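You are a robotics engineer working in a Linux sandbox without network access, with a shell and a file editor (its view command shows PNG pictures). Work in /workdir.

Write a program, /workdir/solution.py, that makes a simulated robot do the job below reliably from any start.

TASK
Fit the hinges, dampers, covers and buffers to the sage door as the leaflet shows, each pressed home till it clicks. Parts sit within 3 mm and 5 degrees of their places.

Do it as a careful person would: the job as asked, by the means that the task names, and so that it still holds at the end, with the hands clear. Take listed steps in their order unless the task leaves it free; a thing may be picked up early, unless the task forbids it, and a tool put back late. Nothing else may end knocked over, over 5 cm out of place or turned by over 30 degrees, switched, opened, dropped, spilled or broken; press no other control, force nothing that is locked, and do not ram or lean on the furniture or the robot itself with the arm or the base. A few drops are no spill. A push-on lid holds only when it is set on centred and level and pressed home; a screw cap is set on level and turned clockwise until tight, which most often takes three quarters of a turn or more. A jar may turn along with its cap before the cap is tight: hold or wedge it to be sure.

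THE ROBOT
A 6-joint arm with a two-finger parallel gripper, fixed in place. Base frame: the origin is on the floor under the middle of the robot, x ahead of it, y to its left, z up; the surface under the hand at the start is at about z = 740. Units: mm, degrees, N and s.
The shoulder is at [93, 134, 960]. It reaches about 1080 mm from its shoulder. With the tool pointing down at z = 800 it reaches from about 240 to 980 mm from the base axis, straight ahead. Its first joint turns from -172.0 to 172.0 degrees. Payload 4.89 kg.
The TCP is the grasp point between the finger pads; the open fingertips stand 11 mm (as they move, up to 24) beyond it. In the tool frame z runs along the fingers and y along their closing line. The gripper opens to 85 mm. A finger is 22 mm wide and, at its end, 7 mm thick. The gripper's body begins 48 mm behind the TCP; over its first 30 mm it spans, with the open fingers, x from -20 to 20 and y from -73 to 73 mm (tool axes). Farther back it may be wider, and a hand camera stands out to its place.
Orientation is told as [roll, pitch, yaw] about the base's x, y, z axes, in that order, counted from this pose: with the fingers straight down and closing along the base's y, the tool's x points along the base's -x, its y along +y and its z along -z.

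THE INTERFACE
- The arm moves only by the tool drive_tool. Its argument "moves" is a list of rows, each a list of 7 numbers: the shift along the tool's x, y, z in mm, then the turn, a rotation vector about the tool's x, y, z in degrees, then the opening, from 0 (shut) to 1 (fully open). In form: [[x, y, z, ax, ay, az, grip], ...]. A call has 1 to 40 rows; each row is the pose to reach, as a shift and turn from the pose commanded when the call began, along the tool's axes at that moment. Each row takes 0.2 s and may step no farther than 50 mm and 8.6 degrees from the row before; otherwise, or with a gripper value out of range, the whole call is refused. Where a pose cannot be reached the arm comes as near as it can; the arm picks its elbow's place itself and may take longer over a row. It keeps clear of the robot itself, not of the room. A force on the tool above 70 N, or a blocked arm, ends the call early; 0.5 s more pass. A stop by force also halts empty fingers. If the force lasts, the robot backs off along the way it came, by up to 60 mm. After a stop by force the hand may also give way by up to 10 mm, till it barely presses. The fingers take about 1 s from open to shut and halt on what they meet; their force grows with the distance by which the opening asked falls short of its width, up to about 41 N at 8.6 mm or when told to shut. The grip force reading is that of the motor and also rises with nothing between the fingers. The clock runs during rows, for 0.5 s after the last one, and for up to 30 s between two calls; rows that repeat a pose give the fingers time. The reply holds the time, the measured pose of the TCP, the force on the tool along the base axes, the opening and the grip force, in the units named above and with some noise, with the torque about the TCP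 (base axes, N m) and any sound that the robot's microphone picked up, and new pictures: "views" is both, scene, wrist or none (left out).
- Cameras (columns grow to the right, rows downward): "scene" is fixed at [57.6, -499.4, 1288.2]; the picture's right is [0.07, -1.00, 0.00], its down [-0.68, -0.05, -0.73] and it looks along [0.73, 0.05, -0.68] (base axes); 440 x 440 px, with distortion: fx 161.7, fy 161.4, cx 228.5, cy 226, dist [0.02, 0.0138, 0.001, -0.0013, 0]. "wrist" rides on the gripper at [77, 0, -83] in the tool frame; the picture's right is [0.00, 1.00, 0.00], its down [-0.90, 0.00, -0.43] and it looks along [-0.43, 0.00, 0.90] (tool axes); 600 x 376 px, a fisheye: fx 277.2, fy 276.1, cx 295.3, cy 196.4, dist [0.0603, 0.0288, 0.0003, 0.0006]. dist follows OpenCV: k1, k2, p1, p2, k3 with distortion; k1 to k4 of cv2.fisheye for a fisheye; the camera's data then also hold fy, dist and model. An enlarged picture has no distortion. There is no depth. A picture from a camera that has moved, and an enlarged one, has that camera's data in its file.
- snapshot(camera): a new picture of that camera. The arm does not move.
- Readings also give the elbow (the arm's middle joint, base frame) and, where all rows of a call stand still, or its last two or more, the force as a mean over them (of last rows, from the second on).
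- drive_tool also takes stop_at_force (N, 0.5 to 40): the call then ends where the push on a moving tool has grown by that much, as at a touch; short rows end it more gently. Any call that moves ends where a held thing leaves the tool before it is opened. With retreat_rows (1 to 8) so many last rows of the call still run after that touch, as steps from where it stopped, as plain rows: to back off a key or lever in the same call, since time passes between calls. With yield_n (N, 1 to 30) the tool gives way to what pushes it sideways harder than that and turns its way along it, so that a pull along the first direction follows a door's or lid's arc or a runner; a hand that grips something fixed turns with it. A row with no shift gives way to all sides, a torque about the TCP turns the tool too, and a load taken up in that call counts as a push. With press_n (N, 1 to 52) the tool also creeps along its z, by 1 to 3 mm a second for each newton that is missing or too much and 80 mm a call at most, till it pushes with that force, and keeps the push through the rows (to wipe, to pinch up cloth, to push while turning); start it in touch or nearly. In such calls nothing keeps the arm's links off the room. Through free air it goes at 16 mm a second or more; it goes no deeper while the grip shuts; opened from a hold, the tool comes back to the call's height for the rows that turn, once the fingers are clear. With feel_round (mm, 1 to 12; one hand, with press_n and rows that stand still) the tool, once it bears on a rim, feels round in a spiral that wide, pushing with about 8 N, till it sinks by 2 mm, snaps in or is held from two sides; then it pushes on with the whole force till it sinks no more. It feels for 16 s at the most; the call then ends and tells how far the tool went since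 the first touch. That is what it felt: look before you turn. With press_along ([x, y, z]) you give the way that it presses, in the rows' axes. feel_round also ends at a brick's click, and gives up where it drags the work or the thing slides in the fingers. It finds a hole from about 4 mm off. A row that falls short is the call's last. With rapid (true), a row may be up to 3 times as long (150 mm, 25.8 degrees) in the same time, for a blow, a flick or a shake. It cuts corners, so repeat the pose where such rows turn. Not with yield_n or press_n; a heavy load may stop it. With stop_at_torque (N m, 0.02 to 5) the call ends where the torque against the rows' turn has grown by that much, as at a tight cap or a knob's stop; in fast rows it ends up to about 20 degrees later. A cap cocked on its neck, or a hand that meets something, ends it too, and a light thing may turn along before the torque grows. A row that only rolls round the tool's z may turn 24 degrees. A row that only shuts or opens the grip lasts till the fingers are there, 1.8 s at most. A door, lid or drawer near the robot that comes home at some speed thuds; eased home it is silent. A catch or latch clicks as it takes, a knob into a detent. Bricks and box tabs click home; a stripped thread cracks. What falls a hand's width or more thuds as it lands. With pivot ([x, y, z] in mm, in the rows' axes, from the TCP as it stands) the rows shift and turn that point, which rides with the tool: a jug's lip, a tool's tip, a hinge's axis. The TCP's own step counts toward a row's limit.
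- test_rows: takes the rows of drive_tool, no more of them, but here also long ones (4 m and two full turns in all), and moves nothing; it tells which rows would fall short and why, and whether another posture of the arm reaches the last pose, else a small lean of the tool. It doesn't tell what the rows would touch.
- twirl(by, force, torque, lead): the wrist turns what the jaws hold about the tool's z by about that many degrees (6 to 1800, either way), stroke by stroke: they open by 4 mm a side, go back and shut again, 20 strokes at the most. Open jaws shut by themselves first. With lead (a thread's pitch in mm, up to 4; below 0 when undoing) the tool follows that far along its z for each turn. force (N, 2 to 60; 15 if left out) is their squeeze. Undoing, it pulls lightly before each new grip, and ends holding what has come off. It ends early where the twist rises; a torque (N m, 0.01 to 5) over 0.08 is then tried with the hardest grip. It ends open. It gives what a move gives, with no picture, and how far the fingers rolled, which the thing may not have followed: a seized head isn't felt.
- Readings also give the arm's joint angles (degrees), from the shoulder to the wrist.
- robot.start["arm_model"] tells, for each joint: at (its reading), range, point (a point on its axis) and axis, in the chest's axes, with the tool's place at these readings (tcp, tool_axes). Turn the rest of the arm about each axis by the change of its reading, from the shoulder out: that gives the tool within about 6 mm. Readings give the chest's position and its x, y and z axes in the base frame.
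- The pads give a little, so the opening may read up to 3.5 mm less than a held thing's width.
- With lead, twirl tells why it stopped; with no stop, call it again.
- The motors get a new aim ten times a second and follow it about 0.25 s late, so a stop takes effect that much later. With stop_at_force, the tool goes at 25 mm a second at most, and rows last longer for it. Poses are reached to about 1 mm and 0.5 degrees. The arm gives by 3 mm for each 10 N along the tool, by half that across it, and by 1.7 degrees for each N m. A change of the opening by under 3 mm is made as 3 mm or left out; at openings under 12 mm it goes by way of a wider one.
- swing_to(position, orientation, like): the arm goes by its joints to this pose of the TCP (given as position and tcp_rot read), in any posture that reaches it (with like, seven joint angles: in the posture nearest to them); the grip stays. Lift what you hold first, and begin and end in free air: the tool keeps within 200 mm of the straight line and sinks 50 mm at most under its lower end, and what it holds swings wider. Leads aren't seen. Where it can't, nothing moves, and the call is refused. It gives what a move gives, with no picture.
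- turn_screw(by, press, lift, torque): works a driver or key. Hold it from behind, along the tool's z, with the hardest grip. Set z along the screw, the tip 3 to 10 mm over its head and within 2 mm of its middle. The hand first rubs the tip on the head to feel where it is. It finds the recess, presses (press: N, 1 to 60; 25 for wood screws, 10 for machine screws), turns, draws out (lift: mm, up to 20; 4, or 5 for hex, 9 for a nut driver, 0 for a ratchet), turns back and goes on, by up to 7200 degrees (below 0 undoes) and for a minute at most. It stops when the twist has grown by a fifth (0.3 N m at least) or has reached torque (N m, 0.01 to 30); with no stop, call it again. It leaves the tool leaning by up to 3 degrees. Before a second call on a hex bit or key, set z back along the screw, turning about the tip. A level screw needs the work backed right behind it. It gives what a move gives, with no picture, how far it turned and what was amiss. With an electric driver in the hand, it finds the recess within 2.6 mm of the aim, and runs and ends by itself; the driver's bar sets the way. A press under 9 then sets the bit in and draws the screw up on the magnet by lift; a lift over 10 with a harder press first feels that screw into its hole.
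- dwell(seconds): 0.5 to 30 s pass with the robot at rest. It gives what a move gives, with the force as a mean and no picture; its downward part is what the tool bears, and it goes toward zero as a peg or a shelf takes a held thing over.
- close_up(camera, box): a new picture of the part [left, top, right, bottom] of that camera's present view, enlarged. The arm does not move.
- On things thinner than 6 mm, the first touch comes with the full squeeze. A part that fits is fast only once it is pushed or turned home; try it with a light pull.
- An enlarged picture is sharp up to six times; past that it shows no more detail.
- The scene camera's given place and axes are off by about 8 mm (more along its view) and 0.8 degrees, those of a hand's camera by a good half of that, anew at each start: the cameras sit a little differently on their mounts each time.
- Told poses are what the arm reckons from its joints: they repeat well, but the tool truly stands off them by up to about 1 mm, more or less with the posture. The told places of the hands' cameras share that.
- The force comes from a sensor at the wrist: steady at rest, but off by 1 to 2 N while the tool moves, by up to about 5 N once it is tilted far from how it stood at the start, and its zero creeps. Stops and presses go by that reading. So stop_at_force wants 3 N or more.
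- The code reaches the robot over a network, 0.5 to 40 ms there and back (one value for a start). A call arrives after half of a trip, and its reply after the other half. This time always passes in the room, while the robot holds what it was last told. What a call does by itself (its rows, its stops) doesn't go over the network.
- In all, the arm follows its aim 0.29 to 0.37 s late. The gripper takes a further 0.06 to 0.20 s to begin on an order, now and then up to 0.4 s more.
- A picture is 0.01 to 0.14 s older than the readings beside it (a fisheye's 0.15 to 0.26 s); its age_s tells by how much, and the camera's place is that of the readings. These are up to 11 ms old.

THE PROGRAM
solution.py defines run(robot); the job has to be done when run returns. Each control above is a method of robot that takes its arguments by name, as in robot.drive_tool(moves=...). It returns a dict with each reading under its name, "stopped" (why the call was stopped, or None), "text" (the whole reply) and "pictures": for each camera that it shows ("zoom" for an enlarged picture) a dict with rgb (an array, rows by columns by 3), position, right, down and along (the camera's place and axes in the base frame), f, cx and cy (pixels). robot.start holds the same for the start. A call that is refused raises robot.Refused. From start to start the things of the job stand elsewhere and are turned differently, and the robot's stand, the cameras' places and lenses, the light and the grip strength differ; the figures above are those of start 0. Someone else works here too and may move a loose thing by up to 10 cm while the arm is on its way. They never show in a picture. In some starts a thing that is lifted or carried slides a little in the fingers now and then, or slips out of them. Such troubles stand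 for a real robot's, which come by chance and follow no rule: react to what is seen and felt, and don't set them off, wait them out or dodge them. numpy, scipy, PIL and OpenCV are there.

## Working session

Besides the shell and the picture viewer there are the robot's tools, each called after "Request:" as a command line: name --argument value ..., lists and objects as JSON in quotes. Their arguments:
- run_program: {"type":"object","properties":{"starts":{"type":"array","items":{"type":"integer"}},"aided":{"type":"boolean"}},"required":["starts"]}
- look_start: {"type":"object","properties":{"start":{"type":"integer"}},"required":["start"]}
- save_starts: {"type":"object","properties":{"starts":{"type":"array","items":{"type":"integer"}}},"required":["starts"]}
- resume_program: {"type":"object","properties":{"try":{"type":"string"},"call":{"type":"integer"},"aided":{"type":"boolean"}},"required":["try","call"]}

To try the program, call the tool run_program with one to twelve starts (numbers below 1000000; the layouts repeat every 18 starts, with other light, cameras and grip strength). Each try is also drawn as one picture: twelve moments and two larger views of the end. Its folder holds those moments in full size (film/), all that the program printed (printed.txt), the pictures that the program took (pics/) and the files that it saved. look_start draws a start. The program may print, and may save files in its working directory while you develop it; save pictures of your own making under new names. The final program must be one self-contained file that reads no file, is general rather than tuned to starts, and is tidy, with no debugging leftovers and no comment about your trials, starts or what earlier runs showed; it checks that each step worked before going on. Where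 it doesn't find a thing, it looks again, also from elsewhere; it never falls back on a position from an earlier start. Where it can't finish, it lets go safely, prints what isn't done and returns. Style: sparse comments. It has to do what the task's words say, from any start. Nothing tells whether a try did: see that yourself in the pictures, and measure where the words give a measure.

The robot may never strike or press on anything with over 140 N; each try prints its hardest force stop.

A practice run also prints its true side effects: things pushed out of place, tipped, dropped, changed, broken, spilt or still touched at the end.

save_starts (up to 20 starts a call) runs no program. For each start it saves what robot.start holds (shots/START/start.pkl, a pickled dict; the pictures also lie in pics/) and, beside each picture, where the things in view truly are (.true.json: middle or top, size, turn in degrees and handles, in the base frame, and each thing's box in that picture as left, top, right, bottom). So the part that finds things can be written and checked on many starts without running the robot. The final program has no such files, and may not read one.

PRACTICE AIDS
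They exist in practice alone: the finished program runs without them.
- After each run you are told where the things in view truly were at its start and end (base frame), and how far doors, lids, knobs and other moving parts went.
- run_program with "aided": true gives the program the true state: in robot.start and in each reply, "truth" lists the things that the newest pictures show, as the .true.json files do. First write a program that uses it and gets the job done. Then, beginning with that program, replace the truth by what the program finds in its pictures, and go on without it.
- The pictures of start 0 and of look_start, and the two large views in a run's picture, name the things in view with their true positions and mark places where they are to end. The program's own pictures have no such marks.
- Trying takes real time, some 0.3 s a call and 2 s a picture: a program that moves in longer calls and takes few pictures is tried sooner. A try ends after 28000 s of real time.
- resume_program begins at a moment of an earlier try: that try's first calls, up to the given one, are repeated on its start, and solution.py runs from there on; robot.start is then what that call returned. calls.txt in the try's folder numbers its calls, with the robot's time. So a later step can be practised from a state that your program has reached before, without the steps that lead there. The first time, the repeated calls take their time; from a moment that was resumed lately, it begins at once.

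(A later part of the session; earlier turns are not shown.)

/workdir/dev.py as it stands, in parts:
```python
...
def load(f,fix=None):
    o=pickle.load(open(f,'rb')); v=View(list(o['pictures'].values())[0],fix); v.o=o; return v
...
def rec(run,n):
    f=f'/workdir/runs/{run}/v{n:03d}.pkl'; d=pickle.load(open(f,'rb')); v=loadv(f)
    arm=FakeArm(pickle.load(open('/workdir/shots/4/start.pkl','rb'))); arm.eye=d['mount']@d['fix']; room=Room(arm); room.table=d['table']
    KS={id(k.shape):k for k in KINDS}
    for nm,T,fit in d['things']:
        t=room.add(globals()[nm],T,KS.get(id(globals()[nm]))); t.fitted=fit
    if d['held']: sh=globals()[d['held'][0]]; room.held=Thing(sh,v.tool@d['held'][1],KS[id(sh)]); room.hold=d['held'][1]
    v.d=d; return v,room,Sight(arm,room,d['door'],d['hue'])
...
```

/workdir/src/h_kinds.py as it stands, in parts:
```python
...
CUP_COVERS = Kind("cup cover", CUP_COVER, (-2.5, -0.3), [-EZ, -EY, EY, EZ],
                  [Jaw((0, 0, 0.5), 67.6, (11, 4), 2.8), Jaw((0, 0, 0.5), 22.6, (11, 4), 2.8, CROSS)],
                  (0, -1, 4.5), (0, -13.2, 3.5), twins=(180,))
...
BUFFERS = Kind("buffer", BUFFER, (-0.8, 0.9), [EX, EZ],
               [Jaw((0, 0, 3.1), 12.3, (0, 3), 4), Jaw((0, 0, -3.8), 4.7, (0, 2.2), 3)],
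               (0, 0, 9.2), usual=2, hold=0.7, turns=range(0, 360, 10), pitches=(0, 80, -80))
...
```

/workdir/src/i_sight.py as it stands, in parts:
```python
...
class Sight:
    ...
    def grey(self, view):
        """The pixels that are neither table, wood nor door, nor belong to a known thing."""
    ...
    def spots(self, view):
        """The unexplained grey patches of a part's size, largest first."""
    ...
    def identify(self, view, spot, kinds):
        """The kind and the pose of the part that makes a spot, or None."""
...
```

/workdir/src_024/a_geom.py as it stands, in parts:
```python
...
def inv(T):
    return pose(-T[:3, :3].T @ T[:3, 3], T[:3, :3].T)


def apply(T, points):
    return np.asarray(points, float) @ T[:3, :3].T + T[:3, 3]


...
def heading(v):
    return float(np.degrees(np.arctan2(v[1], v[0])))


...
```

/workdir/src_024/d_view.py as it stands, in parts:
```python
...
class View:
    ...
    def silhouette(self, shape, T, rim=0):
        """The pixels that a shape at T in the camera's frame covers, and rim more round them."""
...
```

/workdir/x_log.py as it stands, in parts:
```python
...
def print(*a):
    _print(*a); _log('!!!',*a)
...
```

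```bash
cd /workdir; cat src/l_hand.py src/m_job.py x_log.py dev.py show.py; cat /tmp/i3.py /tmp/i4.py
```

```text
# ---------------------------------------------------------------- handling parts

# a part this high over its seat is ready to snap in; one above STUCK bears on a rim
READY, STUCK = 1.8, 3.2
SPIRAL = np.array([0.53 * np.sqrt(s) * np.array([np.cos(3.7 * np.sqrt(s)), np.sin(3.7 * np.sqrt(s))])
                   for s in range(1, 43)]).reshape(-1, 6, 2)


class Hand:
    """Picks parts up, sets them down and presses them home."""

    def __init__(self, arm, room, sight, planner):
        self.arm, self.room, self.sight, self.planner = arm, room, sight, planner
        self.source, self.width, self.doubt = None, 0, None

    def holds(self):
        return max(0.8, self.width - 3.8) < self.arm.width < self.width + 2.5

    def rise(self, by):
        self.arm.follow(self.arm.line(shift(0, 0, by) @ self.arm.aim, 20))

    def lower(self, goal):
        """Goes level to over goal, and straight down to it."""
        arm = self.arm
        arm.follow(arm.line(shift(0, 0, arm.aim[2, 3] - goal[2, 3]) @ goal, 20))
        if not arm.follow(arm.line(goal, 5), stop_at_force=8) and not arm.follow(arm.line(goal, 2), stop_at_force=8):
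            raise Trouble("something is in the way")

    def touch(self, goal, beyond, force):
        """Goes gently down to goal and beyond, till the tool bears on something. Returns its height over goal."""
        arm = self.arm
        for _ in range(3):
            before = arm.tool[2, 3]
            free = arm.follow(arm.line(shift(0, 0, -beyond) @ goal, 2), stop_at_force=force)
            if free or arm.tool[2, 3] < goal[2, 3] + 2 or arm.tool[2, 3] > before - 0.7:
                break
        return arm.tool[2, 3] - goal[2, 3]

    def push(self, force, rows=None):
        self.arm.drive(rows or [self.arm.aim] * 5, press_n=force, press_along=[float(v) for v in -self.arm.aim[2, :3]])

    def feel_floor(self, part, plan):
        """How much higher than reckoned the surface under a part is, or None if the fingers can't tell."""
        arm, goal = self.arm, part.pose @ plan.grip
        tips = hand_balls(arm.width)[hand_balls(arm.width)[:, 3] == 0, :3]
        down = shift(0, 0, self.room.ground(part.middle) - apply(goal, tips)[:, 2].min()) @ goal
        if not self.room.lies_flat(part) or self.planner.leeway(shift(0, 0, GAP) @ down, [arm.width], part) < 0:
            return None
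        error = self.touch(down, 4.5, 3) - 0.2
        if error > 2.5:
            raise Trouble("something is under the fingers")
        return error if arm.stopped else None

    def pick(self, part, plan):
        """Takes a part up. False if the picture from just above it calls for a new plan."""
        arm, room = self.arm, self.room
        planned = part.pose @ plan.grip
        room.travel(shift(0, 0, 38) @ planned, plan.opening)
        view = arm.picture(part.corners, 20)
        if not self.sight.refit(view, part):
            room.lose(part)
            raise Trouble(f"the {part.kind.name} isn't where it was")
        change = twist(inv(planned) @ part.pose @ plan.grip)
        if norm(change[:3]) > 3 or norm(change[3:]) > 6:
            return False
        try:
            self.lower(shift(0, 0, 5) @ part.pose @ plan.grip)
            error = self.feel_floor(part, plan)
        except Trouble:
            room.lose(part)
            raise
        if error is not None:
            part.move(self.sight.fit([view], part.shape, shift(0, 0, error) @ part.pose, LYING, CLOSING[1:], [part])[0])
        arm.follow(arm.line(part.pose @ plan.grip, 2))
        arm.follow([arm.aim], 0)
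        self.source, self.width = arm.tool, plan.width
        if not self.holds():
            arm.follow([arm.aim], plan.opening)
            room.lose(part)
            raise Trouble(f"the fingers missed the {part.kind.name}")
        # the jaws centre and square the part, and leave it as it lay in their own plane
        pads = shift(0, 0, fingertip(plan.width) - 5)
        off = twist(inv(arm.tool @ pads) @ part.pose @ plan.grip @ pads) * [1, 0, 1, 0, 1, 0]
        room.things.remove(part)
        room.held, room.hold = part, pads @ nudge(off) @ inv(plan.grip @ pads)
        self.doubt = [1.5, 0.8, 1.5 if error is None else 0.3, 0.6, 1.5, 1]
        self.rise(30)
        self.check_hold()
        return True

    def check_hold(self):
        if not self.holds():
            raise Trouble(f"the {self.room.held.kind.name} slipped out")

    def let_go(self):
        """Opens the fingers and lifts them clear. Returns the part, which is then in the room's list again."""
        arm, room, part = self.arm, self.room, self.room.held
        part.move(arm.tool @ room.hold)
        room.things.append(part)
        room.held = None
        arm.follow([arm.aim], self.width + RELEASE)
        self.rise(40)
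        return part

    def set_down(self, goal):
        """Sets the held part down, with the tool at goal."""
        self.room.travel(shift(0, 0, 30) @ goal)
        self.check_hold()
        self.lower(shift(0, 0, 8) @ goal)
        self.touch(goal, 8, 3)
        self.room.lose(self.let_go())

    def back_off(self):
        """Leaves the hand empty and in free air."""
        room = self.room
        self.rise(30)
        if room.held and self.holds():
            try:
                return self.set_down(self.source)
            except Trouble:
                while self.holds() and self.arm.tool[2, 3] > room.table and not self.arm.stopped:
                    self.touch(shift(0, 0, -40) @ self.arm.tool, 0, 4)
        if room.held:
            room.lose(self.let_go())

    def hover(self, goal, depth):
        """Goes to where the camera sees both the held part and its seat."""
        arm, room = self.arm, self.room
        for back, rise in product((30, 15, 0), depth + np.array([24, 30, 36, 16])):
            T = pose(rise * EZ - back * goal[:3, 0] * [1, 1, 0]) @ goal
            q = arm.kin.solve(T, arm.side, 0.7)
            if q is not None and room.clearance(q, room.balls(arm.width)) > 8:
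                return room.travel(T)
        raise Trouble("no room over the seat")

    def regard(self, view):
        """Corrects the held part's place in the fingers from a picture."""
        room = self.room
        pads = shift(0, 0, fingertip(self.width) - 5)

        def hold(x):
            return pads @ nudge(x) @ inv(pads) @ room.hold

        def fit(doubt, reaches):
            return align([(view, room.held.shape, [view.hand])], lambda x: [inv(self.arm.eye) @ hold(x)], doubt, reaches)

        # either it is where it was gripped, or it has slid down
        down = -view.tool[2, :3]
        x, share = fit(self.doubt, CLOSING)
        slid, slid_share = fit(np.hypot(self.doubt, np.r_[4 * down, 0, 3, 0]), (5,) + CLOSING)
        if slid[:3] @ down > 1.2 and slid_share > share - 0.03 or slid_share > share + 0.15:
            x, share = slid, slid_share
        if share < 0.45:
            raise Trouble(f"the {room.held.kind.name} has shifted in the fingers")
        room.hold = hold(x)

    def settle(self, goal):
        """Feels round under a light push till the held part sinks. Returns its height over the seat."""
        arm, k = self.arm, 0
        centre, height = goal[:2, 3], arm.tool[2, 3] - goal[2, 3]

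        def slide(offsets):
            self.push(6, [pose([*(centre + xy), arm.aim[2, 3]], goal[:3, :3]) for xy in offsets])
            self.check_hold()
            return arm.tool[2, 3] - goal[2, 3]

        if height <= READY:
            return height
        while height > READY and k < (len(SPIRAL) if height > STUCK else 2):
            now = slide(SPIRAL[k])
            k += 1
            if now < max(height - 0.8, READY):
                centre, height, k = arm.tool[:2, 3], now, 0
        return slide(np.zeros((3, 2)))

    def press_home(self, forces, clicks):
        """Pushes ever harder till the count of clicks grows, then eases off."""
        for force in forces:
            if self.arm.clicks == clicks:
                self.push(force)
        self.push(2)

    def insert(self, mark, seat):
        """Fits the held part at seat, a pose in the frame of mark. Returns it once it has clicked home."""
        arm, room, part = self.arm, self.room, self.room.held
        depth = -part.shape.corners[:, 2].min()
        self.hover(mark.pose @ seat @ inv(room.hold), depth)
        self.check_hold()
        view = arm.picture(np.vstack([apply(arm.tool @ room.hold, part.shape.corners), mark.corners]), 16)
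        self.regard(view)
        T, share = self.sight.fit([view], mark.shape, mark.pose, SEATED, CLOSING, [mark])
        if share > 0.4:
            mark.move(T)
        goal, clicks = mark.pose @ seat @ inv(room.hold), arm.clicks
        self.lower(shift(0, 0, depth + 4) @ goal)
        self.touch(goal, 2, 4)
        if arm.clicks == clicks and self.settle(goal) > STUCK:
            raise Trouble(f"the {part.kind.name} didn't find its seat")
        # a hinge is held by its arm, and would tip under a push from there
        self.press_home(() if part.kind is HINGES else (16, 23, 29), clicks)
        self.let_go()
        T, share = self.sight.fit([arm.picture(part.corners, 20)], part.shape, part.pose, LOOSE, CLOSING, [part])
        part.move(T if share > 0.4 else part.pose)
        if arm.clicks == clicks:
            if share < 0.4 or norm(part.middle[:2] - apply(mark.pose @ seat, part.shape.middle)[:2]) > 3:
                room.lose(part)
                raise Trouble(f"the {part.kind.name} left its seat")
            self.press(part, mark.pose @ seat)
        part.move(mark.pose @ seat)
        part.fitted = True
        return part

    def press(self, part, seat):
        """Presses a part home with the shut fingertips."""
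        arm, clicks = self.arm, self.arm.clicks
        for lean, yaw in product((0, 8, -8, 16, -16), (0, 180, 90, -90)):
            goal = (seat @ shift(*part.kind.spot) @ turn(EZ, yaw) @ GRIP @ turn(EY, lean)
                    @ shift(11 * np.sign(lean), 0, -fingertip(0)))
            if self.planner.leeway(goal, [0], part) >= 0:
                break
        else:
            raise Trouble(f"no way to press the {part.kind.name}")
        self.room.travel(shift(0, 0, 30) @ goal, 0)
        self.lower(shift(0, 0, 7) @ goal)
        self.touch(goal, 2, 5)
        self.press_home((27, 35, 45), clicks)
        self.rise(35)
        if arm.clicks == clicks:
            raise Trouble(f"the {part.kind.name} didn't click")


# ---------------------------------------------------------------- the job

SIDES = ("left", "right")


class Job:
    def __init__(self, arm, room):
        self.arm, self.room = arm, room
        self.scout = Scout(arm, room)
        self.planner = Planner(arm, room)
        self.hand = Hand(arm, room, self.scout.sight, self.planner)
        self.hinges = [None, None]

    def mark(self, kind, side):
        """What a part is fitted to: a hole in the door, or a hinge."""
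        if kind is HINGES:
            return Thing(BORE, self.scout.door @ shift(*BORES[side], 0))
        if kind is BUFFERS:
            return Thing(BUFFER_HOLE, self.scout.door @ shift(*BUFFER_HOLES[side], 0))
        return self.hinges[side]

    def stages(self, part, rest):
        """Free places on the door to lay a part down for a new grip, other than as it lies now."""
        others = [t for t in self.room.things if t.kind and t is not part]
        for x, y in ((0, 0), (-60, -5), (60, -5)):
            middle = apply(self.scout.door, [[x, y, -6]])
            if all(t.distances(middle)[0] > 50 for t in others):
                places = [self.scout.door @ flat(x, y, -6, a) @ rest for a in range(0, 360, 30)]
                return [T for T in places if min(norm(twist(inv(part.pose @ same) @ T)) for same in part.kind.turns) > 70]
        return []

    def regrip(self, part):
        """A plan that lays a part down handier: the usual way up, nearer to that, or at least elsewhere."""
        kind = part.kind
        now = np.argmin([min(norm((rest @ same)[2, :3] - part.pose[2, :3]) for same in kind.turns) for rest in kind.rests])
        for rest, slight in product(kind.rests[:1] + kind.rests[kind.usual:now + 1], (False, True)):
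            stages = self.stages(part, rest)
            plan = stages and self.planner.plan(part, stages, False, slight)
            if plan:
                return plan
        return None

    def choose(self, kind, seat):
        """A plan for a loose part, the part, and whether the plan fits it. One that lies in the way comes first."""
        loose = [part for part in self.room.parts(kind) if not part.fitted]
        for parts in ([part for part in loose if part.distances(apply(seat, kind.shape.corners)).min() < 25], loose):
            for fitting in (True, False):
                options = [(self.planner.plan(part, [seat], True) if fitting else self.regrip(part), part) for part in parts]
                if any(plan for plan, _ in options):
                    return *min((option for option in options if option[0]), key=lambda option: option[0].cost), fitting
        for part in loose:
            self.room.lose(part)
        raise Trouble(f"no {kind.name} to be had")

    def attempt(self, kind, side):
        """Takes one part up and fits it, or lays it down for a better grip. Returns it if it is fitted."""
        self.scout.restock(kind)
        mark = self.mark(kind, side)
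        plan, part, fitting = self.choose(kind, mark.pose @ kind.seat)
        grip = part.pose @ plan.grip
        try:
            if not self.hand.pick(part, plan):
                return None
            if fitting:
                return self.hand.insert(mark, inv(mark.pose) @ plan.goal)
            return self.hand.set_down(plan.goal @ plan.grip)
        except Trouble:
            self.planner.failed.append(grip)
            raise

    def fit(self, kind, side):
        """True once a part of this kind sits at this side."""
        for _ in range(16 if self.mark(kind, side) else 0):
            try:
                part = self.attempt(kind, side)
            except (Trouble, self.arm.robot.Refused) as trouble:
                print(f"{SIDES[side]} {kind.name}: {trouble}")
                self.hand.back_off()
                continue
            if part:
                if kind is HINGES:
                    self.hinges[side] = part
                return True
        return False


def run(robot):
    arm = Arm(robot)
    room = Room(arm)
    todo = list(product(KINDS, (0, 1)))
    try:
        job = Job(arm, room)
        for kind, side in list(todo):
            if job.fit(kind, side):
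                todo.remove((kind, side))
        room.look_at(job.scout.door[:3, 3], 400, [heading(job.scout.door[:3, 3])], [70, 60, 50])
    except (Trouble, robot.Refused) as trouble:
        print(trouble)
        arm.follow(arm.line(shift(0, 0, 60) @ arm.tool))
    print("not fitted: " + ", ".join(f"{SIDES[side]} {kind.name}" for kind, side in todo) if todo else "all parts are fitted")


# ---- dev logging (not part of the solution)
import pickle, os, time, traceback
np.set_printoptions(precision=2,suppress=True,linewidth=200)
_D=dict(n=0,calls=0,job=None,arm=None)
def _log(*a):
    arm=_D['arm']
    with open('log.txt','a') as f: _print(f"[{arm.reply['t']:6.1f} c{_D['calls']} v{_D['n']-1}]",*a,file=f)
_print=print
def print(*a):
    _print(*a); _log('!!!',*a)
def _patch(cls,name):
    def deco(f):
        old=getattr(cls,name); setattr(cls,name,lambda self,*a,**k:f(old,self,*a,**k))
    return deco
def _dp(p):
    return apply(inv(_D['door']),p).round(1) if 'door' in _D else p
@_patch(Arm,'take')
def _(old,self,reply):
    _D['arm']=self; old(self,reply)
@_patch(Arm,'drive')
def _(old,self,poses,opening=None,**o):
    _D['calls']+=1; r=old(self,poses,opening,**o); t=self.reply['text']
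    heard=t.partition('heard:')[2].split('\n')[0]
    if heard: _log('   heard',heard)
    if self.stopped and not ('stop_at_force' in o and 'as much as was asked' in self.stopped): _log('   STOP',self.stopped[:220],self.force)
    return r
@_patch(Arm,'picture')
def _(old,arm,*a,**k):
    _D['calls']+=1; v=old(arm,*a,**k)
    room=_D.get('room')
    pickle.dump(dict(told=v.told,rgb=v.rgb,f=v.f,centre=v.centre,tool=v.tool,width=arm.width,mount=arm.mount,fix=arm.fix,truth=arm.last.get('truth'),
        door=_D.get('door'),hue=_D.get('hue'),table=room.table,things=[(_NAMES[id(t.shape)],t.pose,t.fitted) for t in room.things],held=room.held and (_NAMES[id(room.held.shape)],room.hold)),open(f"v{_D['n']:03d}.pkl",'wb')); _D['n']+=1
    return v
_NAMES={id(v):k for k,v in list(globals().items()) if isinstance(v,Shape)}
@_patch(Room,'__init__')
def _(old,self,arm):
    old(self,arm); _D['room']=self
@_patch(Scout,'__init__')
def _(old,self,*a):
    old(self,*a); _D['door']=self.door; _D['hue']=self.sight.hue; _log('door',twist(self.door),'fix',twist(self.arm.fix))
@_patch(Scout,'survey')
def _(old,self,b):
    _log('survey',b); old(self,b); _log('stock',{k.name:len(self.room.parts(k)) for k in KINDS})
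@_patch(Scout,'inspect')
def _(old,self,p):
    _log('inspect',_dp(p)); old(self,p)
@_patch(Sight,'fixture')
def _(old,self,views,shape,*a):
    T,s=old(self,views,shape,*a); _log('fixture',_NAMES[id(shape)],_dp(T[:3,3]),round(s,2)); return T,s
@_patch(Sight,'identify')
def _(old,self,view,spot,kinds):
    t0=time.process_time(); r=old(self,view,spot,kinds)
    _log('  identify',_dp(spot.point),int(spot.area),int(spot.radius),round(float(spot.light),2),'->',r and (r[0].name,_dp(apply(r[1],r[0].shape.middle)),-r[1][2,:3]),round(self.score,2),f'{time.process_time()-t0:.1f}s'); return r
@_patch(Sight,'fit')
def _(old,self,views,shape,guess,spread,reaches,without=()):
    T,s=old(self,views,shape,guess,spread,reaches,without)
    if without and shape is not LEAFLET:
        M=guess@shift(*shape.middle); _log('  fit',_NAMES[id(shape)],twist(inv(M)@T@shift(*shape.middle)),round(s,2))
    return T,s
@_patch(Hand,'pick')
def _(old,self,part,plan):
    _log('pick',part.kind.name,_dp(part.middle),f'cost {plan.cost:.0f} w {plan.width} open {plan.opening:.0f} lean {angle((part.pose@plan.grip)[:3,2],-EZ):.0f}/{angle((plan.goal@plan.grip)[:3,2],-EZ):.0f}',plan.grip[:3,3])
    r=old(self,part,plan); _log('  picked',r,'width',self.arm.width,self.arm.reply['gripper_force'],r and twist(self.room.hold@plan.grip)); return r
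@_patch(Hand,'touch')
def _(old,self,goal,beyond,force):
    r=old(self,goal,beyond,force); _log('  touch',round(r,2),'lat',(inv(_D['door'])[:3,:3]@(self.arm.tool[:3,3]-goal[:3,3]))[:2],bool(self.arm.stopped)); _D['goal']=goal; return r
@_patch(Hand,'push')
def _(old,self,force,rows=None):
    old(self,force,rows); _log('  push',force,inv(_D['door'])[:3,:3]@(self.arm.tool[:3,3]-_D['goal'][:3,3]),'F',self.arm.force,'w',self.arm.width)
@_patch(Hand,'regard')
def _(old,self,view):
    G=self.room.hold; pads=shift(0,0,fingertip(self.width)-5); down=-view.tool[2,:3]
    x,s=align([(view,self.room.held.shape,[view.hand])],lambda x:[inv(self.arm.eye)@pads@nudge(x)@inv(pads)@G],np.hypot(self.doubt, np.r_[4 * down, 0, 3, 0]),(5,)+CLOSING)
    y,s2=align([(view,self.room.held.shape,[view.hand])],lambda x:[inv(self.arm.eye)@pads@nudge(x)@inv(pads)@G],self.doubt,CLOSING)
    _log('  in hand',y,round(s2,2),'free',x,round(s,2)); old(self,view); _log('  took',twist(inv(pads)@self.room.hold@inv(G)@pads))
@_patch(Hand,'set_down')
def _(old,self,goal):
    _log('set down',_dp(goal[:3,3])); return old(self,goal)
@_patch(Job,'fit')
def _(old,self,kind,side):
    _log('=====',SIDES[side],kind.name); return old(self,kind,side)
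import pickle,glob,json,time,sys,os
for _f in sorted(glob.glob('/workdir/src/*.py')): exec(compile(open(_f).read(),_f,'exec'))
np.set_printoptions(precision=2,suppress=True,linewidth=170)
def load(f,fix=None):
    o=pickle.load(open(f,'rb')); v=View(list(o['pictures'].values())[0],fix); v.o=o; return v
def loadpng(f,fix=None):
    d=json.load(open(f[:-4]+'.json')); d['rgb']=cv2.imread(f)[...,::-1].copy(); return View(d,fix)
def overlay(view,items,up=1,crop=False):
    im=cv2.resize(view.rgb[...,::-1],None,fx=up,fy=up,interpolation=cv2.INTER_CUBIC); allp=[]
    for shape,T,screens in items:
        m=match_edges(view,shape,T,0.6,screens)
        if m is None: continue
        allp.append(m['uv'])
        for uv,f,s in zip(m['uv'],m['found'],m['sure']):
            good=s>.3 and abs(f)<max(1.2,.3*m['scale'])
            cv2.circle(im,tuple(np.round(((uv+.5)*up-.5)*16).astype(int)),14,(0,255,0) if good else (0,0,255),-1,cv2.LINE_AA,4)
    if crop and allp:
        p=np.vstack(allp)*up; c=(p.min(0)+p.max(0))/2; h=int((p.max(0)-p.min(0)).max()/2+15)
        im=cv2.getRectSubPix(im,(2*h,2*h),tuple(map(float,c)))
    return im
def grid(ims,cols,out,size=None,labels=None):
    if size: ims=[cv2.resize(i,(size,int(size*i.shape[0]/i.shape[1])),interpolation=cv2.INTER_AREA if i.shape[1]>size else cv2.INTER_CUBIC) for i in ims]
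    h=max(i.shape[0] for i in ims); w=max(i.shape[1] for i in ims); rows=(len(ims)+cols-1)//cols
    o=np.zeros((rows*h,cols*w,3),np.uint8)
    for k,i in enumerate(ims):
        o[k//cols*h:k//cols*h+i.shape[0],k%cols*w:k%cols*w+i.shape[1]]=i if i.ndim==3 else i[...,None]
        if labels: cv2.putText(o,str(labels[k]),(k%cols*w+4,k//cols*h+16),0,.5,(255,0,0),1,cv2.LINE_AA)
    cv2.imwrite(out,o)
def loadv(f,fix=None):
    d=pickle.load(open(f,'rb')); t=d['told']
    v=View(dict(position=t[:3,3],right=t[:3,0],down=t[:3,1],along=t[:3,2],rgb=d['rgb'],f=d['f'][0],fy=d['f'][1],cx=d['centre'][0],cy=d['centre'][1]),d['fix'] if fix is None else fix)
    v.tool=d['tool']; v.mount=d['mount']; v.width=d['width']; v.fix=d['fix'] if fix is None else fix
    v.hand=(finger_shape(d['width']),inv(d['mount']@v.fix)); return v
RUNS={s:f'/workdir/runs/016_start{s}' if s in (0,1,2,3,4,5,6,8) else f'/workdir/runs/017_start{s}' for s in range(18)}
def data(s):
    d=pickle.load(open(RUNS[s]+'/door.pkl','rb')); fs=sorted(glob.glob(RUNS[s]+'/v*.pkl')); n=len(fs)-len(d['log'])
    d['first']=loadv(fs[n-5],d['fix']); d['views']=[(tag,loadv(f),t) for (tag,t),f in zip(d['log'],fs[n:])]
    return d
class FakeArm:
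    def __init__(s,start):
        s.kin=Kinematics(start); s.side=1
def room_of(s,known=True):
    d=data(s); arm=FakeArm(pickle.load(open('/workdir/shots/4/start.pkl','rb'))); room=Room(arm); room.add(JIG,d['door']); room.table=d['door'][2,3]-46
    for o in d['seen'] if known else []:
        if o['name']=='hinge rest': room.add(REST,flat(*o['centre'][:2],room.table,o['yaw']))
        if o['name']=='hinge leaflet': room.add(LEAFLET,flat(*o['centre'][:2],room.table,o['yaw']))
    return d,arm,room
TRUE={'press-in hinge':HINGES,'cup cover':CUP_COVERS,'hinge damper':DAMPERS,'arm cover':ARM_COVERS,'door buffer':BUFFERS}
def rec(run,n):
    f=f'/workdir/runs/{run}/v{n:03d}.pkl'; d=pickle.load(open(f,'rb')); v=loadv(f)
    arm=FakeArm(pickle.load(open('/workdir/shots/4/start.pkl','rb'))); arm.eye=d['mount']@d['fix']; room=Room(arm); room.table=d['table']
    KS={id(k.shape):k for k in KINDS}
    for nm,T,fit in d['things']:
        t=room.add(globals()[nm],T,KS.get(id(globals()[nm]))); t.fitted=fit
    if d['held']: sh=globals()[d['held'][0]]; room.held=Thing(sh,v.tool@d['held'][1],KS[id(sh)]); room.hold=d['held'][1]
    v.d=d; return v,room,Sight(arm,room,d['door'],d['hue'])
def nearest(v,room):
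    return min([t for t in room.things if t.kind],key=lambda t:norm(v.project(t.middle)[0]-v.size/2)+1e4*(apply(inv(v.pose),t.middle)[2]<0))
# show.py out run:n run:n ...   (raw + believed things)
exec(open('/workdir/dev.py').read())
ims=[];lab=[]
for a in sys.argv[3:]:
    run,n=a.split(':'); v,room,S=rec(run,int(n))
    items=[(t.shape,inv(v.pose)@t.pose,S.screens(v,t.middle,[t])) for t in room.things if t.kind and apply(inv(v.pose),t.middle)[2]>0]
    if room.held: items.append((room.held.shape,inv(v.pose)@room.held.pose,[v.hand]))
    ims.append(v.rgb[::-1,::-1,::-1] if sys.argv[2]=='raw' else overlay(v,items)[::-1,::-1]); lab.append(a)
grid(ims,min(4,len(ims)),f'view/{sys.argv[1]}.png',size=480,labels=lab)
exec(open('/workdir/dev.py').read())
def legs(view,T):
    near=np.sign(apply(inv(T),view.pose[:3,3])[1])
    z=np.arange(2,-8,-0.1)
    def depth(x):
        uv=view.project(apply(T,np.c_[0*z+x,0*z+10.5*near,z])).astype(np.float32)
        light=cv2.remap(view.tones(1.0)[...,0],uv[None,:,0],uv[None,:,1],cv2.INTER_LINEAR,borderMode=cv2.BORDER_REPLICATE)[0]
        return z[np.argmax(light[6:]-light[:-6])+3]
    return [round(depth(28*s)-depth(32.8*s),1) for s in (-1,1)],near
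for run in sorted(glob.glob('runs/02[46]_start*')):
    out=[]
    for f in sorted(glob.glob(run+'/v*.pkl')):
        d=pickle.load(open(f,'rb'))
        if d['held'] and d['held'][0]=='CUP_COVER':
            v,room,S=rec(run[5:],int(f[-7:-4])); G=room.hold; eye=room.arm.eye; pads=shift(0,0,fingertip(67.6)-5)
            x,s=align([(v,CUP_COVER,[v.hand])],lambda x:[inv(eye)@pads@nudge(x)@inv(pads)@G],[1.5,.8,4,.6,3.3,1],(5,)+CLOSING)
            out.append((f[-7:-4],*legs(v,v.tool@pads@nudge(x)@inv(pads)@G)))
    print(run[5:],*[f'{a}:{float(b[0])},{float(b[1])}({c:+.0f})' for a,b,c in out])
exec(open('/workdir/dev.py').read())
import re
for run in sorted(glob.glob('runs/02[46]_start*')):
    txt=open(run+('/log.txt' if '026' in run else '/printed.txt')).read().split('\n')
    for f in sorted(glob.glob(run+'/v*.pkl')):
        d=pickle.load(open(f,'rb'))
        if d['held'] and d['held'][0]=='BUFFER':
            n=int(f[-7:-4]); v,room,S=rec(run[5:],n); door=d['door']; side=int(apply(inv(door),v.tool[:3,3])[0]>0)
            M=door@shift(*BUFFER_HOLES[side],0)
            T0,s0=S.fit([v],BUFFER_HOLE,M,SEATED,CLOSING)
            g=search(v,v.edge_map(3),BUFFER_HOLE,[M],6,0.5)[0]; T,s=S.fit([v],BUFFER_HOLE,g,SEATED,(1,0.7,0.7))
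            ax=(inv(door)[:3,:3]@v.tool[:3,2])[:2]; ax/=norm(ax); B=np.array([ax,[-ax[1],ax[0]]])
            p=[l for l in txt if f'v{n}]' in l and 'push' in l and ('push 16' in l or 'push 23' in l)]
            e=B@np.array(re.search(r'push \d+ \[(.*?)\]',p[0]).group(1).split(),float)[:2] if p else None
            print(run[5:],n,side,'old',(B@twist(inv(M)@T0)[:2]).round(1),round(s0,2),'new',(B@twist(inv(M)@T)[:2]).round(1),round(s,2),'ended',e if e is None else e.round(1),'ax',round(heading(np.r_[ax,0])))
v,room,S=rec('026_start15',52); door=v.d['door']; sp=S.spots(v)[0]
old=S.fit
def fit(views,shape,guess,spread,reaches,without=()):
    T,s=old(views,shape,guess,spread,reaches,without)
    m=S.grey(v)[0]>0; c=v.silhouette(shape,inv(v.pose)@T)
    print(spread,round(s,2),'filled',round(m[c].mean(),2),'cov',round(c[sp.patch].mean(),3),apply(inv(door)@T,shape.middle).round(1),(inv(door)@T)[:3,2].round(2),(inv(door)@guess)[:3,2].round(2))
    return T,s
S.fit=fit; S.identify(v,sp,[BUFFERS])
```

```bash
cd /workdir; awk '/===== left cup cover/,/===== left damper/' runs/026_start1/log.txt | grep -v "push 6\|push 2 " | cut -c1-190 | head -120; ls /tmp/*.py
```

```text
[ 191.8 c113 v29] ===== left cup cover
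[ 191.8 c113 v29] pick cup cover [439.6 169.3 -42. ] cost 27 w 67.6 open 84 lean 0/0 [ 0.    0.   14.63]
[ 195.2 c115 v30]   fit CUP_COVER [ 0.1  -0.02  0.01  0.    0.    0.27] 0.71
[ 195.2 c115 v30]   fit CUP_COVER [-0.1   0.06  0.03 -0.   -0.    0.24] 1.0
[ 195.2 c115 v30]   picked False width 84.0 0.0 False
[ 195.2 c115 v30] pick cup cover [439.5 169.3 -42. ] cost 27 w 67.6 open 84 lean 0/0 [ 0.    0.   14.63]
[ 199.5 c118 v31]   fit CUP_COVER [-0.07 -0.73 -0.01  0.   -0.   -0.03] 1.0
[ 199.5 c118 v31]   fit CUP_COVER [ 0.07  0.66 -0.03  0.   -0.    0.02] 0.99
[ 205.4 c121 v31]   touch -0.16 lat [0.08 0.12] True
[ 205.4 c121 v31]   fit CUP_COVER [-0.01  0.18  0.05  0.    0.    0.  ] 1.0
[ 210.0 c124 v31]   picked True width 68.0 40.0 [-0.12  0.   -0.27  0.   -0.    0.  ]
[ 215.0 c126 v32]   in hand [-0.49 -0.    0.01 -0.01  0.34  0.07] 1.0 free [-0.32 -0.   -0.22 -0.01  0.74  0.07] 1.0
[ 215.0 c126 v32]   took [-0.49 -0.    0.01 -0.01  0.34  0.07]
[ 215.0 c126 v32]   fit HINGE [ 0.21 -0.08 -0.   -0.   -0.    0.  ] 0.76
[ 219.8 c129 v32]   touch 1.17 lat [-0.27  0.69] True
[ 221.4 c130 v32]   push 16 [-0.42  1.26  0.87] F [-2.47 -2.72 12.98] w 68.0
[ 223.1 c131 v32]    heard  snap
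[ 223.1 c131 v32]   push 23 [-0.06  1.04 -0.03] F [-3.88 -4.97 21.4 ] w 68.0
[ 227.3 c135 v33]   fit CUP_COVER [-0.06 -0.13  0.39 -0.07  0.11  0.07] 0.96
[ 227.3 c135 v33] ===== right cup cover
[ 227.3 c135 v33] pick cup cover [249.   70.5 -42. ] cost 49 w 22.6 open 43 lean 0/0 [ 0.   0.  21.6]
[ 230.9 c137 v34]   fit CUP_COVER [ 0.55 -0.09 -0.02  0.    0.   -0.09] 0.93
[ 230.9 c137 v34]   fit CUP_COVER [-0.55  0.09 -0.02 -0.   -0.   -0.09] 0.93
[ 236.2 c140 v34]   touch 0.24 lat [0.2  0.51] True
[ 236.2 c140 v34]   fit CUP_COVER [ 0.01  0.   -0.02  0.    0.   -0.  ] 0.93
[ 240.2 c143 v34]   picked True width 22.8 41.0 [ 0.34  0.   -0.37  0.    0.1   0.  ]
[ 240.2 c143 v34] set down [ 0.   0.  19.1]
[ 252.5 c148 v34]   touch -0.27 lat [0.32 0.54] True
[ 255.2 c150 v34] inspect [-0.1  0.6  2. ]
[ 257.7 c152 v35]   identify [ 0.5 -2.3  2. ] 1417 35 -0.78 -> ('cup cover', array([ 0.5,  1.1, -2.2]), array([ 0.  ,  0.13, -0.99])) 0.98 4.7s
[ 257.7 c152 v35] pick cup cover [ 0.5  1.1 -2.2] cost 37 w 67.6 open 84 lean 8/0 [ 0.    0.   15.88]
[ 264.1 c154 v36]   fit CUP_COVER [-0.16 -0.16  0.1  -1.58 -0.55 -0.33] 0.97
[ 264.1 c154 v36]   fit CUP_COVER [ 0.2  -0.2   0.22  6.37  0.87 -0.63] 0.93
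[ 271.9 c159 v36]   picked True width 68.0 39.5 [-0.34  0.    0.19  0.    0.19  0.  ]
[ 274.6 c161 v37]   in hand [-1.82 -0.01  1.34 -0.08  2.01  0.22] 0.97 free [-1.22 -0.01  0.42 -0.09  3.71  0.23] 0.95
[ 274.6 c161 v37]   took [-1.82 -0.01  1.34 -0.08  2.01  0.22]
[ 274.6 c161 v37]   fit HINGE [-0.18  0.26 -0.    0.    0.    0.01] 0.86
[ 279.5 c164 v37]   touch 0.91 lat [0.21 0.27] True
[ 281.1 c165 v37]   push 16 [ 0.21  0.84 -0.29] F [-2.15 -1.6  12.51] w 68.0
[ 282.8 c166 v37]   push 23 [ 0.14  1.47 -1.29] F [-2.38 -2.42 20.74] w 68.0
[ 284.5 c167 v37]   push 29 [ 0.21  1.83 -1.59] F [-4.35 -3.47 27.2 ] w 68.0
[ 289.1 c171 v38]   fit CUP_COVER [ 0.03 -1.59  0.88  0.86  0.11  0.07] 0.78
[ 296.3 c176 v38]   touch 2.0 lat [0.26 0.55] True
[ 298.0 c177 v38]   push 27 [0.33 0.48 1.6 ] F [-5.7  -4.11 21.66] w 0.0
[ 299.7 c178 v38]   push 35 [0.33 0.62 1.5 ] F [-9.13 -6.3  33.98] w 0.0
[ 301.3 c179 v38]   push 45 [0.12 0.69 1.3 ] F [-12.06  -8.19  43.69] w 0.0
[ 304.3 c181 v38] !!! right cup cover: the cup cover didn't click
[ 305.5 c182 v38] pick cup cover [110.3  73.8   3.6] cost 31 w 67.6 open 84 lean 1/0 [ 0.    0.   14.88]
[ 306.8 c184 v39]   fit CUP_COVER [0.54 0.63 0.   0.   0.   0.06] 0.79
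[ 306.8 c184 v39]   fit CUP_COVER [-0.46  1.66  0.03 -0.   -0.    0.03] 0.53
[ 312.5 c187 v39]   touch -0.37 lat [-0.06 -0.17] True
[ 312.5 c187 v39]   fit CUP_COVER [ 0.23  0.31  0.02  0.   -0.   -0.03] 0.79
[ 317.1 c190 v39]   picked True width 68.0 40.5 [0.23 0.   0.4  0.   0.34 0.  ]
[ 318.4 c192 v40]   in hand [-1.14  0.   -0.06  0.01 -0.5  -0.01] 0.62 free [-1.84  0.   -0.53  0.01  5.79 -0.03] 1.0
[ 318.4 c192 v40]   took [-1.84  0.   -0.53  0.01  5.79 -0.03]
[ 318.4 c192 v40]   fit HINGE [ 0.83 -0.39 -0.   -0.    0.   -0.1 ] 0.79
[ 323.4 c195 v40]   touch 0.65 lat [0.  0.2] True
[ 325.1 c196 v40]   push 16 [0.14 0.49 0.55] F [-2.16 -1.83 13.22] w 68.0
[ 326.7 c197 v40]   push 23 [ 0.71  0.63 -0.05] F [-4.28 -2.9  21.22] w 68.0
[ 328.4 c198 v40]   push 29 [ 0.71  0.63 -0.05] F [-5.88 -3.83 27.75] w 68.0
[ 332.8 c202 v41]   fit CUP_COVER [-0.53 -1.01  0.56  0.62 -0.04 -0.05] 0.96
[ 340.1 c207 v41]   touch 2.11 lat [-0.14  0.44] True
[ 341.8 c208 v41]   push 27 [-0.14  0.3   1.71] F [-5.78 -4.3  21.41] w 0.0
[ 343.4 c209 v41]   push 35 [-0.14  0.72  1.51] F [-9.33 -6.56 33.69] w 0.0
[ 345.1 c210 v41]   push 45 [-0.07  0.94  1.41] F [-12.01  -8.3   42.91] w 0.0
[ 348.1 c212 v41] !!! right cup cover: the cup cover didn't click
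[ 349.3 c213 v41] pick cup cover [110.9  73.7   4.6] cost 42 w 67.6 open 84 lean 1/0 [ 0.    0.   14.63]
[ 350.8 c215 v42]   fit CUP_COVER [ 0.09  0.13 -0.02 -0.   -0.   -0.25] 0.9
[ 350.8 c215 v42]   fit CUP_COVER [-0.09  0.49  0.01 -0.    0.01 -0.44] 0.62
[ 356.6 c218 v42]   touch -0.27 lat [-0.32  0.2 ] True
[ 356.6 c218 v42]   fit CUP_COVER [ 0.    0.26 -0.01 -0.    0.    0.03] 0.89
[ 361.2 c221 v42]   picked True width 68.0 39.7 [-0.34  0.    0.09  0.    0.11  0.  ]
[ 362.5 c223 v43]   in hand [-1.4  -0.   -0.01 -0.12  0.6   0.34] 0.63 free [-2.1  -0.   -0.55 -0.13  7.31  0.31] 1.0
[ 362.5 c223 v43]   took [-2.1  -0.   -0.55 -0.13  7.31  0.31]
[ 362.5 c223 v43]   fit HINGE [ 0.14  0.97  0.    0.   -0.    0.05] 0.87
[ 368.7 c227 v43]   touch 2.24 lat [-0.09  0.16] True
[ 375.3 c231 v43]   push 16 [0.55 0.51 1.54] F [-0.66 -0.94 13.73] w 68.0
[ 377.0 c232 v43]   push 23 [0.62 0.58 1.24] F [-2.4  -1.56 21.3 ] w 68.0
[ 378.6 c233 v43]   push 29 [0.76 0.72 0.84] F [-2.73 -2.95 27.46] w 68.0
[ 383.2 c237 v44]   fit CUP_COVER [-0.26 -1.15 -0.18  0.57 -0.1   0.11] 0.97
[ 390.6 c242 v44]   touch 2.21 lat [-0.25  0.68] True
[ 392.3 c243 v44]   push 27 [-0.25  0.54  1.81] F [-5.62 -4.13 21.42] w 0.0
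[ 393.9 c244 v44]   push 35 [-0.25  0.68  1.71] F [-8.89 -6.24 33.67] w 0.0
[ 395.6 c245 v44]   push 45 [-0.32  0.89  1.41] F [-11.84  -8.09  43.41] w 0.0
[ 398.5 c247 v44] !!! right cup cover: the cup cover didn't click
[ 399.8 c248 v44] pick cup cover [111.1  73.3   4.9] cost 42 w 67.6 open 84 lean 1/0 [ 0.    0.   14.63]
[ 404.1 c251 v45]   fit CUP_COVER [ 0.09  0.16  0.01  0.   -0.    0.01] 0.57
[ 404.1 c251 v45]   fit CUP_COVER [-0.08 -1.18 -0.   -0.   -0.    0.11] 0.94
[ 404.1 c251 v45]   picked False width 84.0 0.1 False
[ 404.1 c251 v45] pick cup cover [111.2  74.5   4.9] cost 27 w 67.6 open 84 lean 1/0 [ 0.    0.   14.63]
[ 405.6 c253 v46]   fit CUP_COVER [-0.04  0.03  0.   -0.    0.   -0.05] 0.94
[ 405.6 c253 v46]   fit CUP_COVER [ 0.04 -0.06 -0.    0.   -0.   -0.06] 0.74
[ 411.5 c256 v46]   touch -0.08 lat [0.21 0.3 ] True
[ 411.5 c256 v46]   fit CUP_COVER [ 0.03  0.18  0.01 -0.    0.    0.  ] 0.94
[ 416.1 c259 v46]   picked True width 68.0 39.8 [-0.41  0.   -0.1   0.   -0.04  0.  ]
[ 423.5 c262 v47]   in hand [-0.93  0.    0.08  0.08  2.   -0.26] 0.62 free [-1.34  0.    0.15  0.1   4.32 -0.16] 1.0
[ 423.5 c262 v47]   took [-1.34  0.    0.15  0.1   4.32 -0.16]
[ 423.5 c262 v47]   fit HINGE [-0.3   0.16 -0.    0.   -0.    0.01] 0.83
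[ 428.6 c265 v47]   touch 0.79 lat [0.52 0.26] True
[ 430.3 c266 v47]   push 16 [0.45 1.04 0.29] F [-3.01 -2.41 13.44] w 68.0
[ 431.9 c267 v47]   push 23 [0.45 1.04 0.19] F [-3.12 -2.94 21.62] w 68.0
[ 433.6 c268 v47]    heard  snap
[ 433.6 c268 v47]   push 29 [ 0.17  0.75 -0.11] F [-5.43 -3.47 27.57] w 68.0
[ 437.8 c272 v48]   fit CUP_COVER [ 0.11 -0.58  0.17 -0.33  0.31 -0.43] 0.96
[ 437.8 c272 v48] ===== left damper
/tmp/a.py
/tmp/b.py
/tmp/b2.py
/tmp/c.py
/tmp/d.py
/tmp/d1.py
/tmp/d2.py
/tmp/e.py
/tmp/f.py
/tmp/h.py
/tmp/i1.py
/tmp/i2.py
/tmp/i3.py
/tmp/i4.py
/tmp/mc.py
/tmp/mch.py
/tmp/p.py
/tmp/q.py
/tmp/x_exp.py
```

```bash
cd /workdir; cat /tmp/mc.py; cat /tmp/c.py
```

```text
exec(open('/workdir/dev.py').read())
import types
def job_of(room,door):
    j=Job.__new__(Job); j.arm=room.arm; j.room=room; j.planner=Planner(room.arm,room); j.scout=types.SimpleNamespace(door=door); return j
def seat_of(door,kind,i):
    return door@shift(*BUFFER_HOLES[i],0) if kind is BUFFERS else door@shift(*BORES[i],0)@kind.seat
def chain(j,part,seat,verbose=False):
    steps=[]
    for k in range(8):
        t0=time.time()
        try: plan,p,fitting=j.choose(part.kind,seat)
        except Trouble: return False,steps+[f'NONE({time.time()-t0:.0f}s)']
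        T=part.pose@plan.grip; E=plan.goal@plan.grip
        steps.append(f"{'fit' if fitting else 'stage'}[w{plan.width} {angle(T[:3,2],-EZ):.0f}/{angle(E[:3,2],-EZ):.0f} c{plan.cost:.0f} {time.time()-t0:.0f}s]")
        if fitting: j.room.things.remove(part); return True,steps
        part.move(plan.goal)
    j.room.things.remove(part); return False,steps
if __name__=='__main__' and sys.argv[1]=='hard':
    K={k.name:k for k in KINDS}
    for run,(n,kn,T) in pickle.load(open('/tmp/hard.pkl','rb')).items():
        v,room,S=rec(run,n); j=job_of(room,v.d['door']); part=room.add(K[kn].shape,T,K[kn]); print(run,chain(j,part,seat_of(v.d['door'],K[kn],1)))
elif __name__=='__main__':
    kind=KINDS[int(sys.argv[1])]; rng=np.random.default_rng(int(sys.argv[3]) if len(sys.argv)>3 else 0); ok=0; N=int(sys.argv[2])
    for it in range(N):
        s=int(rng.integers(18)); d,arm,room=room_of(s); door=d['door']; j=job_of(room,door)
        for t in room.things:
            if t.shape is LEAFLET: t.doubt=8; t.move(t.pose)
        i=int(rng.integers(2))
        for k in KINDS[:KINDS.index(kind)+1]:
            for side in (0,1):
                if k is not kind or side<i: room.add(k.shape,seat_of(door,k,side),k).fitted=True
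        ri=int(rng.integers(len(kind.rests))) if kind is not HINGES else int(rng.choice([0,5,6,7,8,9,10]))
        while True:
            p=apply(door,[rng.uniform(-450,450),rng.uniform(-250,220),0]); z=room.ground(p)
            T=flat(p[0],p[1],z,rng.uniform(0,360))@kind.rests[ri]
            if room.distances(apply(T,kind.shape.corners)).min()>-0.3 and norm(p[:2]-[60,0])<1000: break
        part=room.add(kind.shape,T,kind); at=apply(inv(door),part.middle).round(); r=norm(p[:2]-[60,0])
        good,steps=chain(j,part,seat_of(door,kind,i)); ok+=good
        if not good or len(steps)>4 or os.environ.get('V'): print('OK ' if good else 'BAD',s,i,'rest',ri,at,f'r{r:.0f} yaw {heading((inv(door)@T)[:3,0]):.0f}',len(steps),*steps[:4],flush=True)
    print(kind.name,ok,'of',N)
exec(open('/workdir/dev.py').read())
ims=[];lab=[]; out={}
for s in map(int,sys.argv[2:]):
    d,arm,room=room_of(s); S=Sight(arm,room,d['door'],table_hue(d['first'])); door=d['door']; base=list(room.things); res=[]
    for tag,v,tr in d['views'][6:]:
        if not tag.startswith('close'): continue
        room.things=list(base); t0=time.time()
        c=v.onto([300,370],room.table+8)[0]; tr=[o for o in tr if o['name'] in TRUE]
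        o=min([o for o in tr if o['name']==tag[6:]],key=lambda o:norm(o['centre']-c))
        sp=S.spots(v); sp=min(sp,key=lambda p:norm(p.point-o['centre'])-p.radius/2) if sp else None
        r=sp and S.identify(v,sp,KINDS)
        if not r: print(s,tag,'NONE',sp and sp[3:],S.score); ims.append(v.rgb[...,::-1]); lab.append(f'{s} none'); continue
        kind,T=r; m=apply(T,kind.shape.middle); down=-T[2,:3]
        yaw=heading(T[:3,2] if kind is BUFFERS else T[:3,0]); dy=(yaw-o['yaw']+180)%360-180
        if kind in (ARM_COVERS,CUP_COVERS): dy=(dy+90)%180-90
        bad=kind is not TRUE[o['name']] or norm(m-o['centre'])>(4 if kind is HINGES else 2.5) or abs(dy)>5
        res.append((kind.name,T))
        if bad or S.score<.7:
            print(s,tag,'->',kind.name,m-o['centre'],round(dy,1),down,round(S.score,2),round(time.time()-t0,1),'BAD'*int(bad))
            ims.append(overlay(v,[(kind.shape,inv(v.pose)@T,[v.hand])],2,True)); lab.append(f'{s} {kind.name}')
    out[s]=res
pickle.dump(out,open(f'/tmp/found{sys.argv[1]}.pkl','wb'))
if ims: grid(ims,6,f'view/c{sys.argv[1]}.png',size=300,labels=lab)
```

```bash
cd /workdir; export OMP_NUM_THREADS=1; cat > /tmp/j1.py <<'E'
exec(open('/workdir/dev.py').read())
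def show(run,n,kinds):
    v,room,S=rec(run,n); door=v.d['door']; sp=S.spots(v)[0]
    old=S.fit
    def fit(views,shape,guess,spread,reaches,without=()):
        T,s=old(views,shape,guess,spread,reaches,without)
        m=S.grey(v)[0]>0; c=v.silhouette(shape,inv(v.pose)@T)
        if s>.6: print(spread,round(s,2),'filled',round(m[c].mean(),2),'cov',round(c[sp.patch].mean(),3),apply(inv(door)@T,shape.middle).round(1),(inv(door)@T)[:3,2].round(2),round(heading((inv(door)@T)[:3,0])))
        return T,s
    S.fit=fit; S.identify(v,sp,kinds); print(sp.levels)
show('026_start1',35,[CUP_COVERS])
show('026_start15',52,[BUFFERS])
print(pickle.load(open('/workdir/shots/4/start.pkl','rb'))['arm_model']['range'])
E
python3 /tmp/j1.py; python3 show.py out raw 026_start1:35 026_start1:36 026_start1:37 026_start15:52
```

```text
(4, 0.2, 0.1, 8) 0.61 filled 0.98 cov 0.975 [ 0.5 -0.2 -2. ] [-0. -0.  1.] -179
(4, 0.2, 0.1, 8) 0.61 filled 0.98 cov 0.981 [ 0.5 -0.3 -2. ] [ 0. -0.  1.] 179
(4, 0.2, 0.1, 8) 0.61 filled 0.93 cov 0.998 [ 0.5  1.3 -2. ] [0. 0. 1.] 0
(4, 0.2, 0.1, 8) 0.6 filled 0.92 cov 0.998 [ 0.5  0.9 -2. ] [-0. -0. -1.] 0
(5, 6, 9, 8) 0.97 filled 0.98 cov 0.997 [ 0.5 -0.1 -1.8] [ 0.   -0.14  0.99] -180
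(5, 6, 9, 8) 0.97 filled 0.97 cov 0.999 [ 0.4 -0.1 -1.8] [-0.02 -0.14  0.99] 180
(5, 6, 9, 8) 0.98 filled 0.95 cov 0.999 [ 0.5  1.1 -2.2] [0.   0.13 0.99] 0
[np.float64(780.0648667567671)]
(4, 0.2, 0.1, 8) 0.78 filled 0.78 cov 1.0 [1.2 0.4 0.2] [-0. -1.  0.] -79
(4, 0.2, 0.1, 8) 0.8 filled 0.79 cov 1.0 [1.2 0.5 0.2] [-0.02 -1.   -0.  ] 21
(4, 0.2, 0.1, 8) 0.78 filled 0.79 cov 1.0 [1.2 0.4 0.2] [ 0.02 -1.    0.  ] -84
(4, 0.2, 0.1, 8) 0.89 filled 0.79 cov 0.919 [ 1.2 -2.   2. ] [ 0.  0. -1.] 100
(4, 0.2, 0.1, 8) 0.89 filled 0.79 cov 0.919 [ 1.2 -2.   2. ] [ 0.  0. -1.] 130
(4, 0.2, 0.1, 8) 0.89 filled 0.79 cov 0.919 [ 1.2 -2.   2. ] [ 0.  0. -1.] 160
[np.float64(780.6662841852386)]
[[-170.0, 170.0], [-95.0, 112.0], [0.0, 0.0], [2.0, 164.0], [-66.0, 273.0], [-170.0, 170.0], [-175.0, 175.0]]
```

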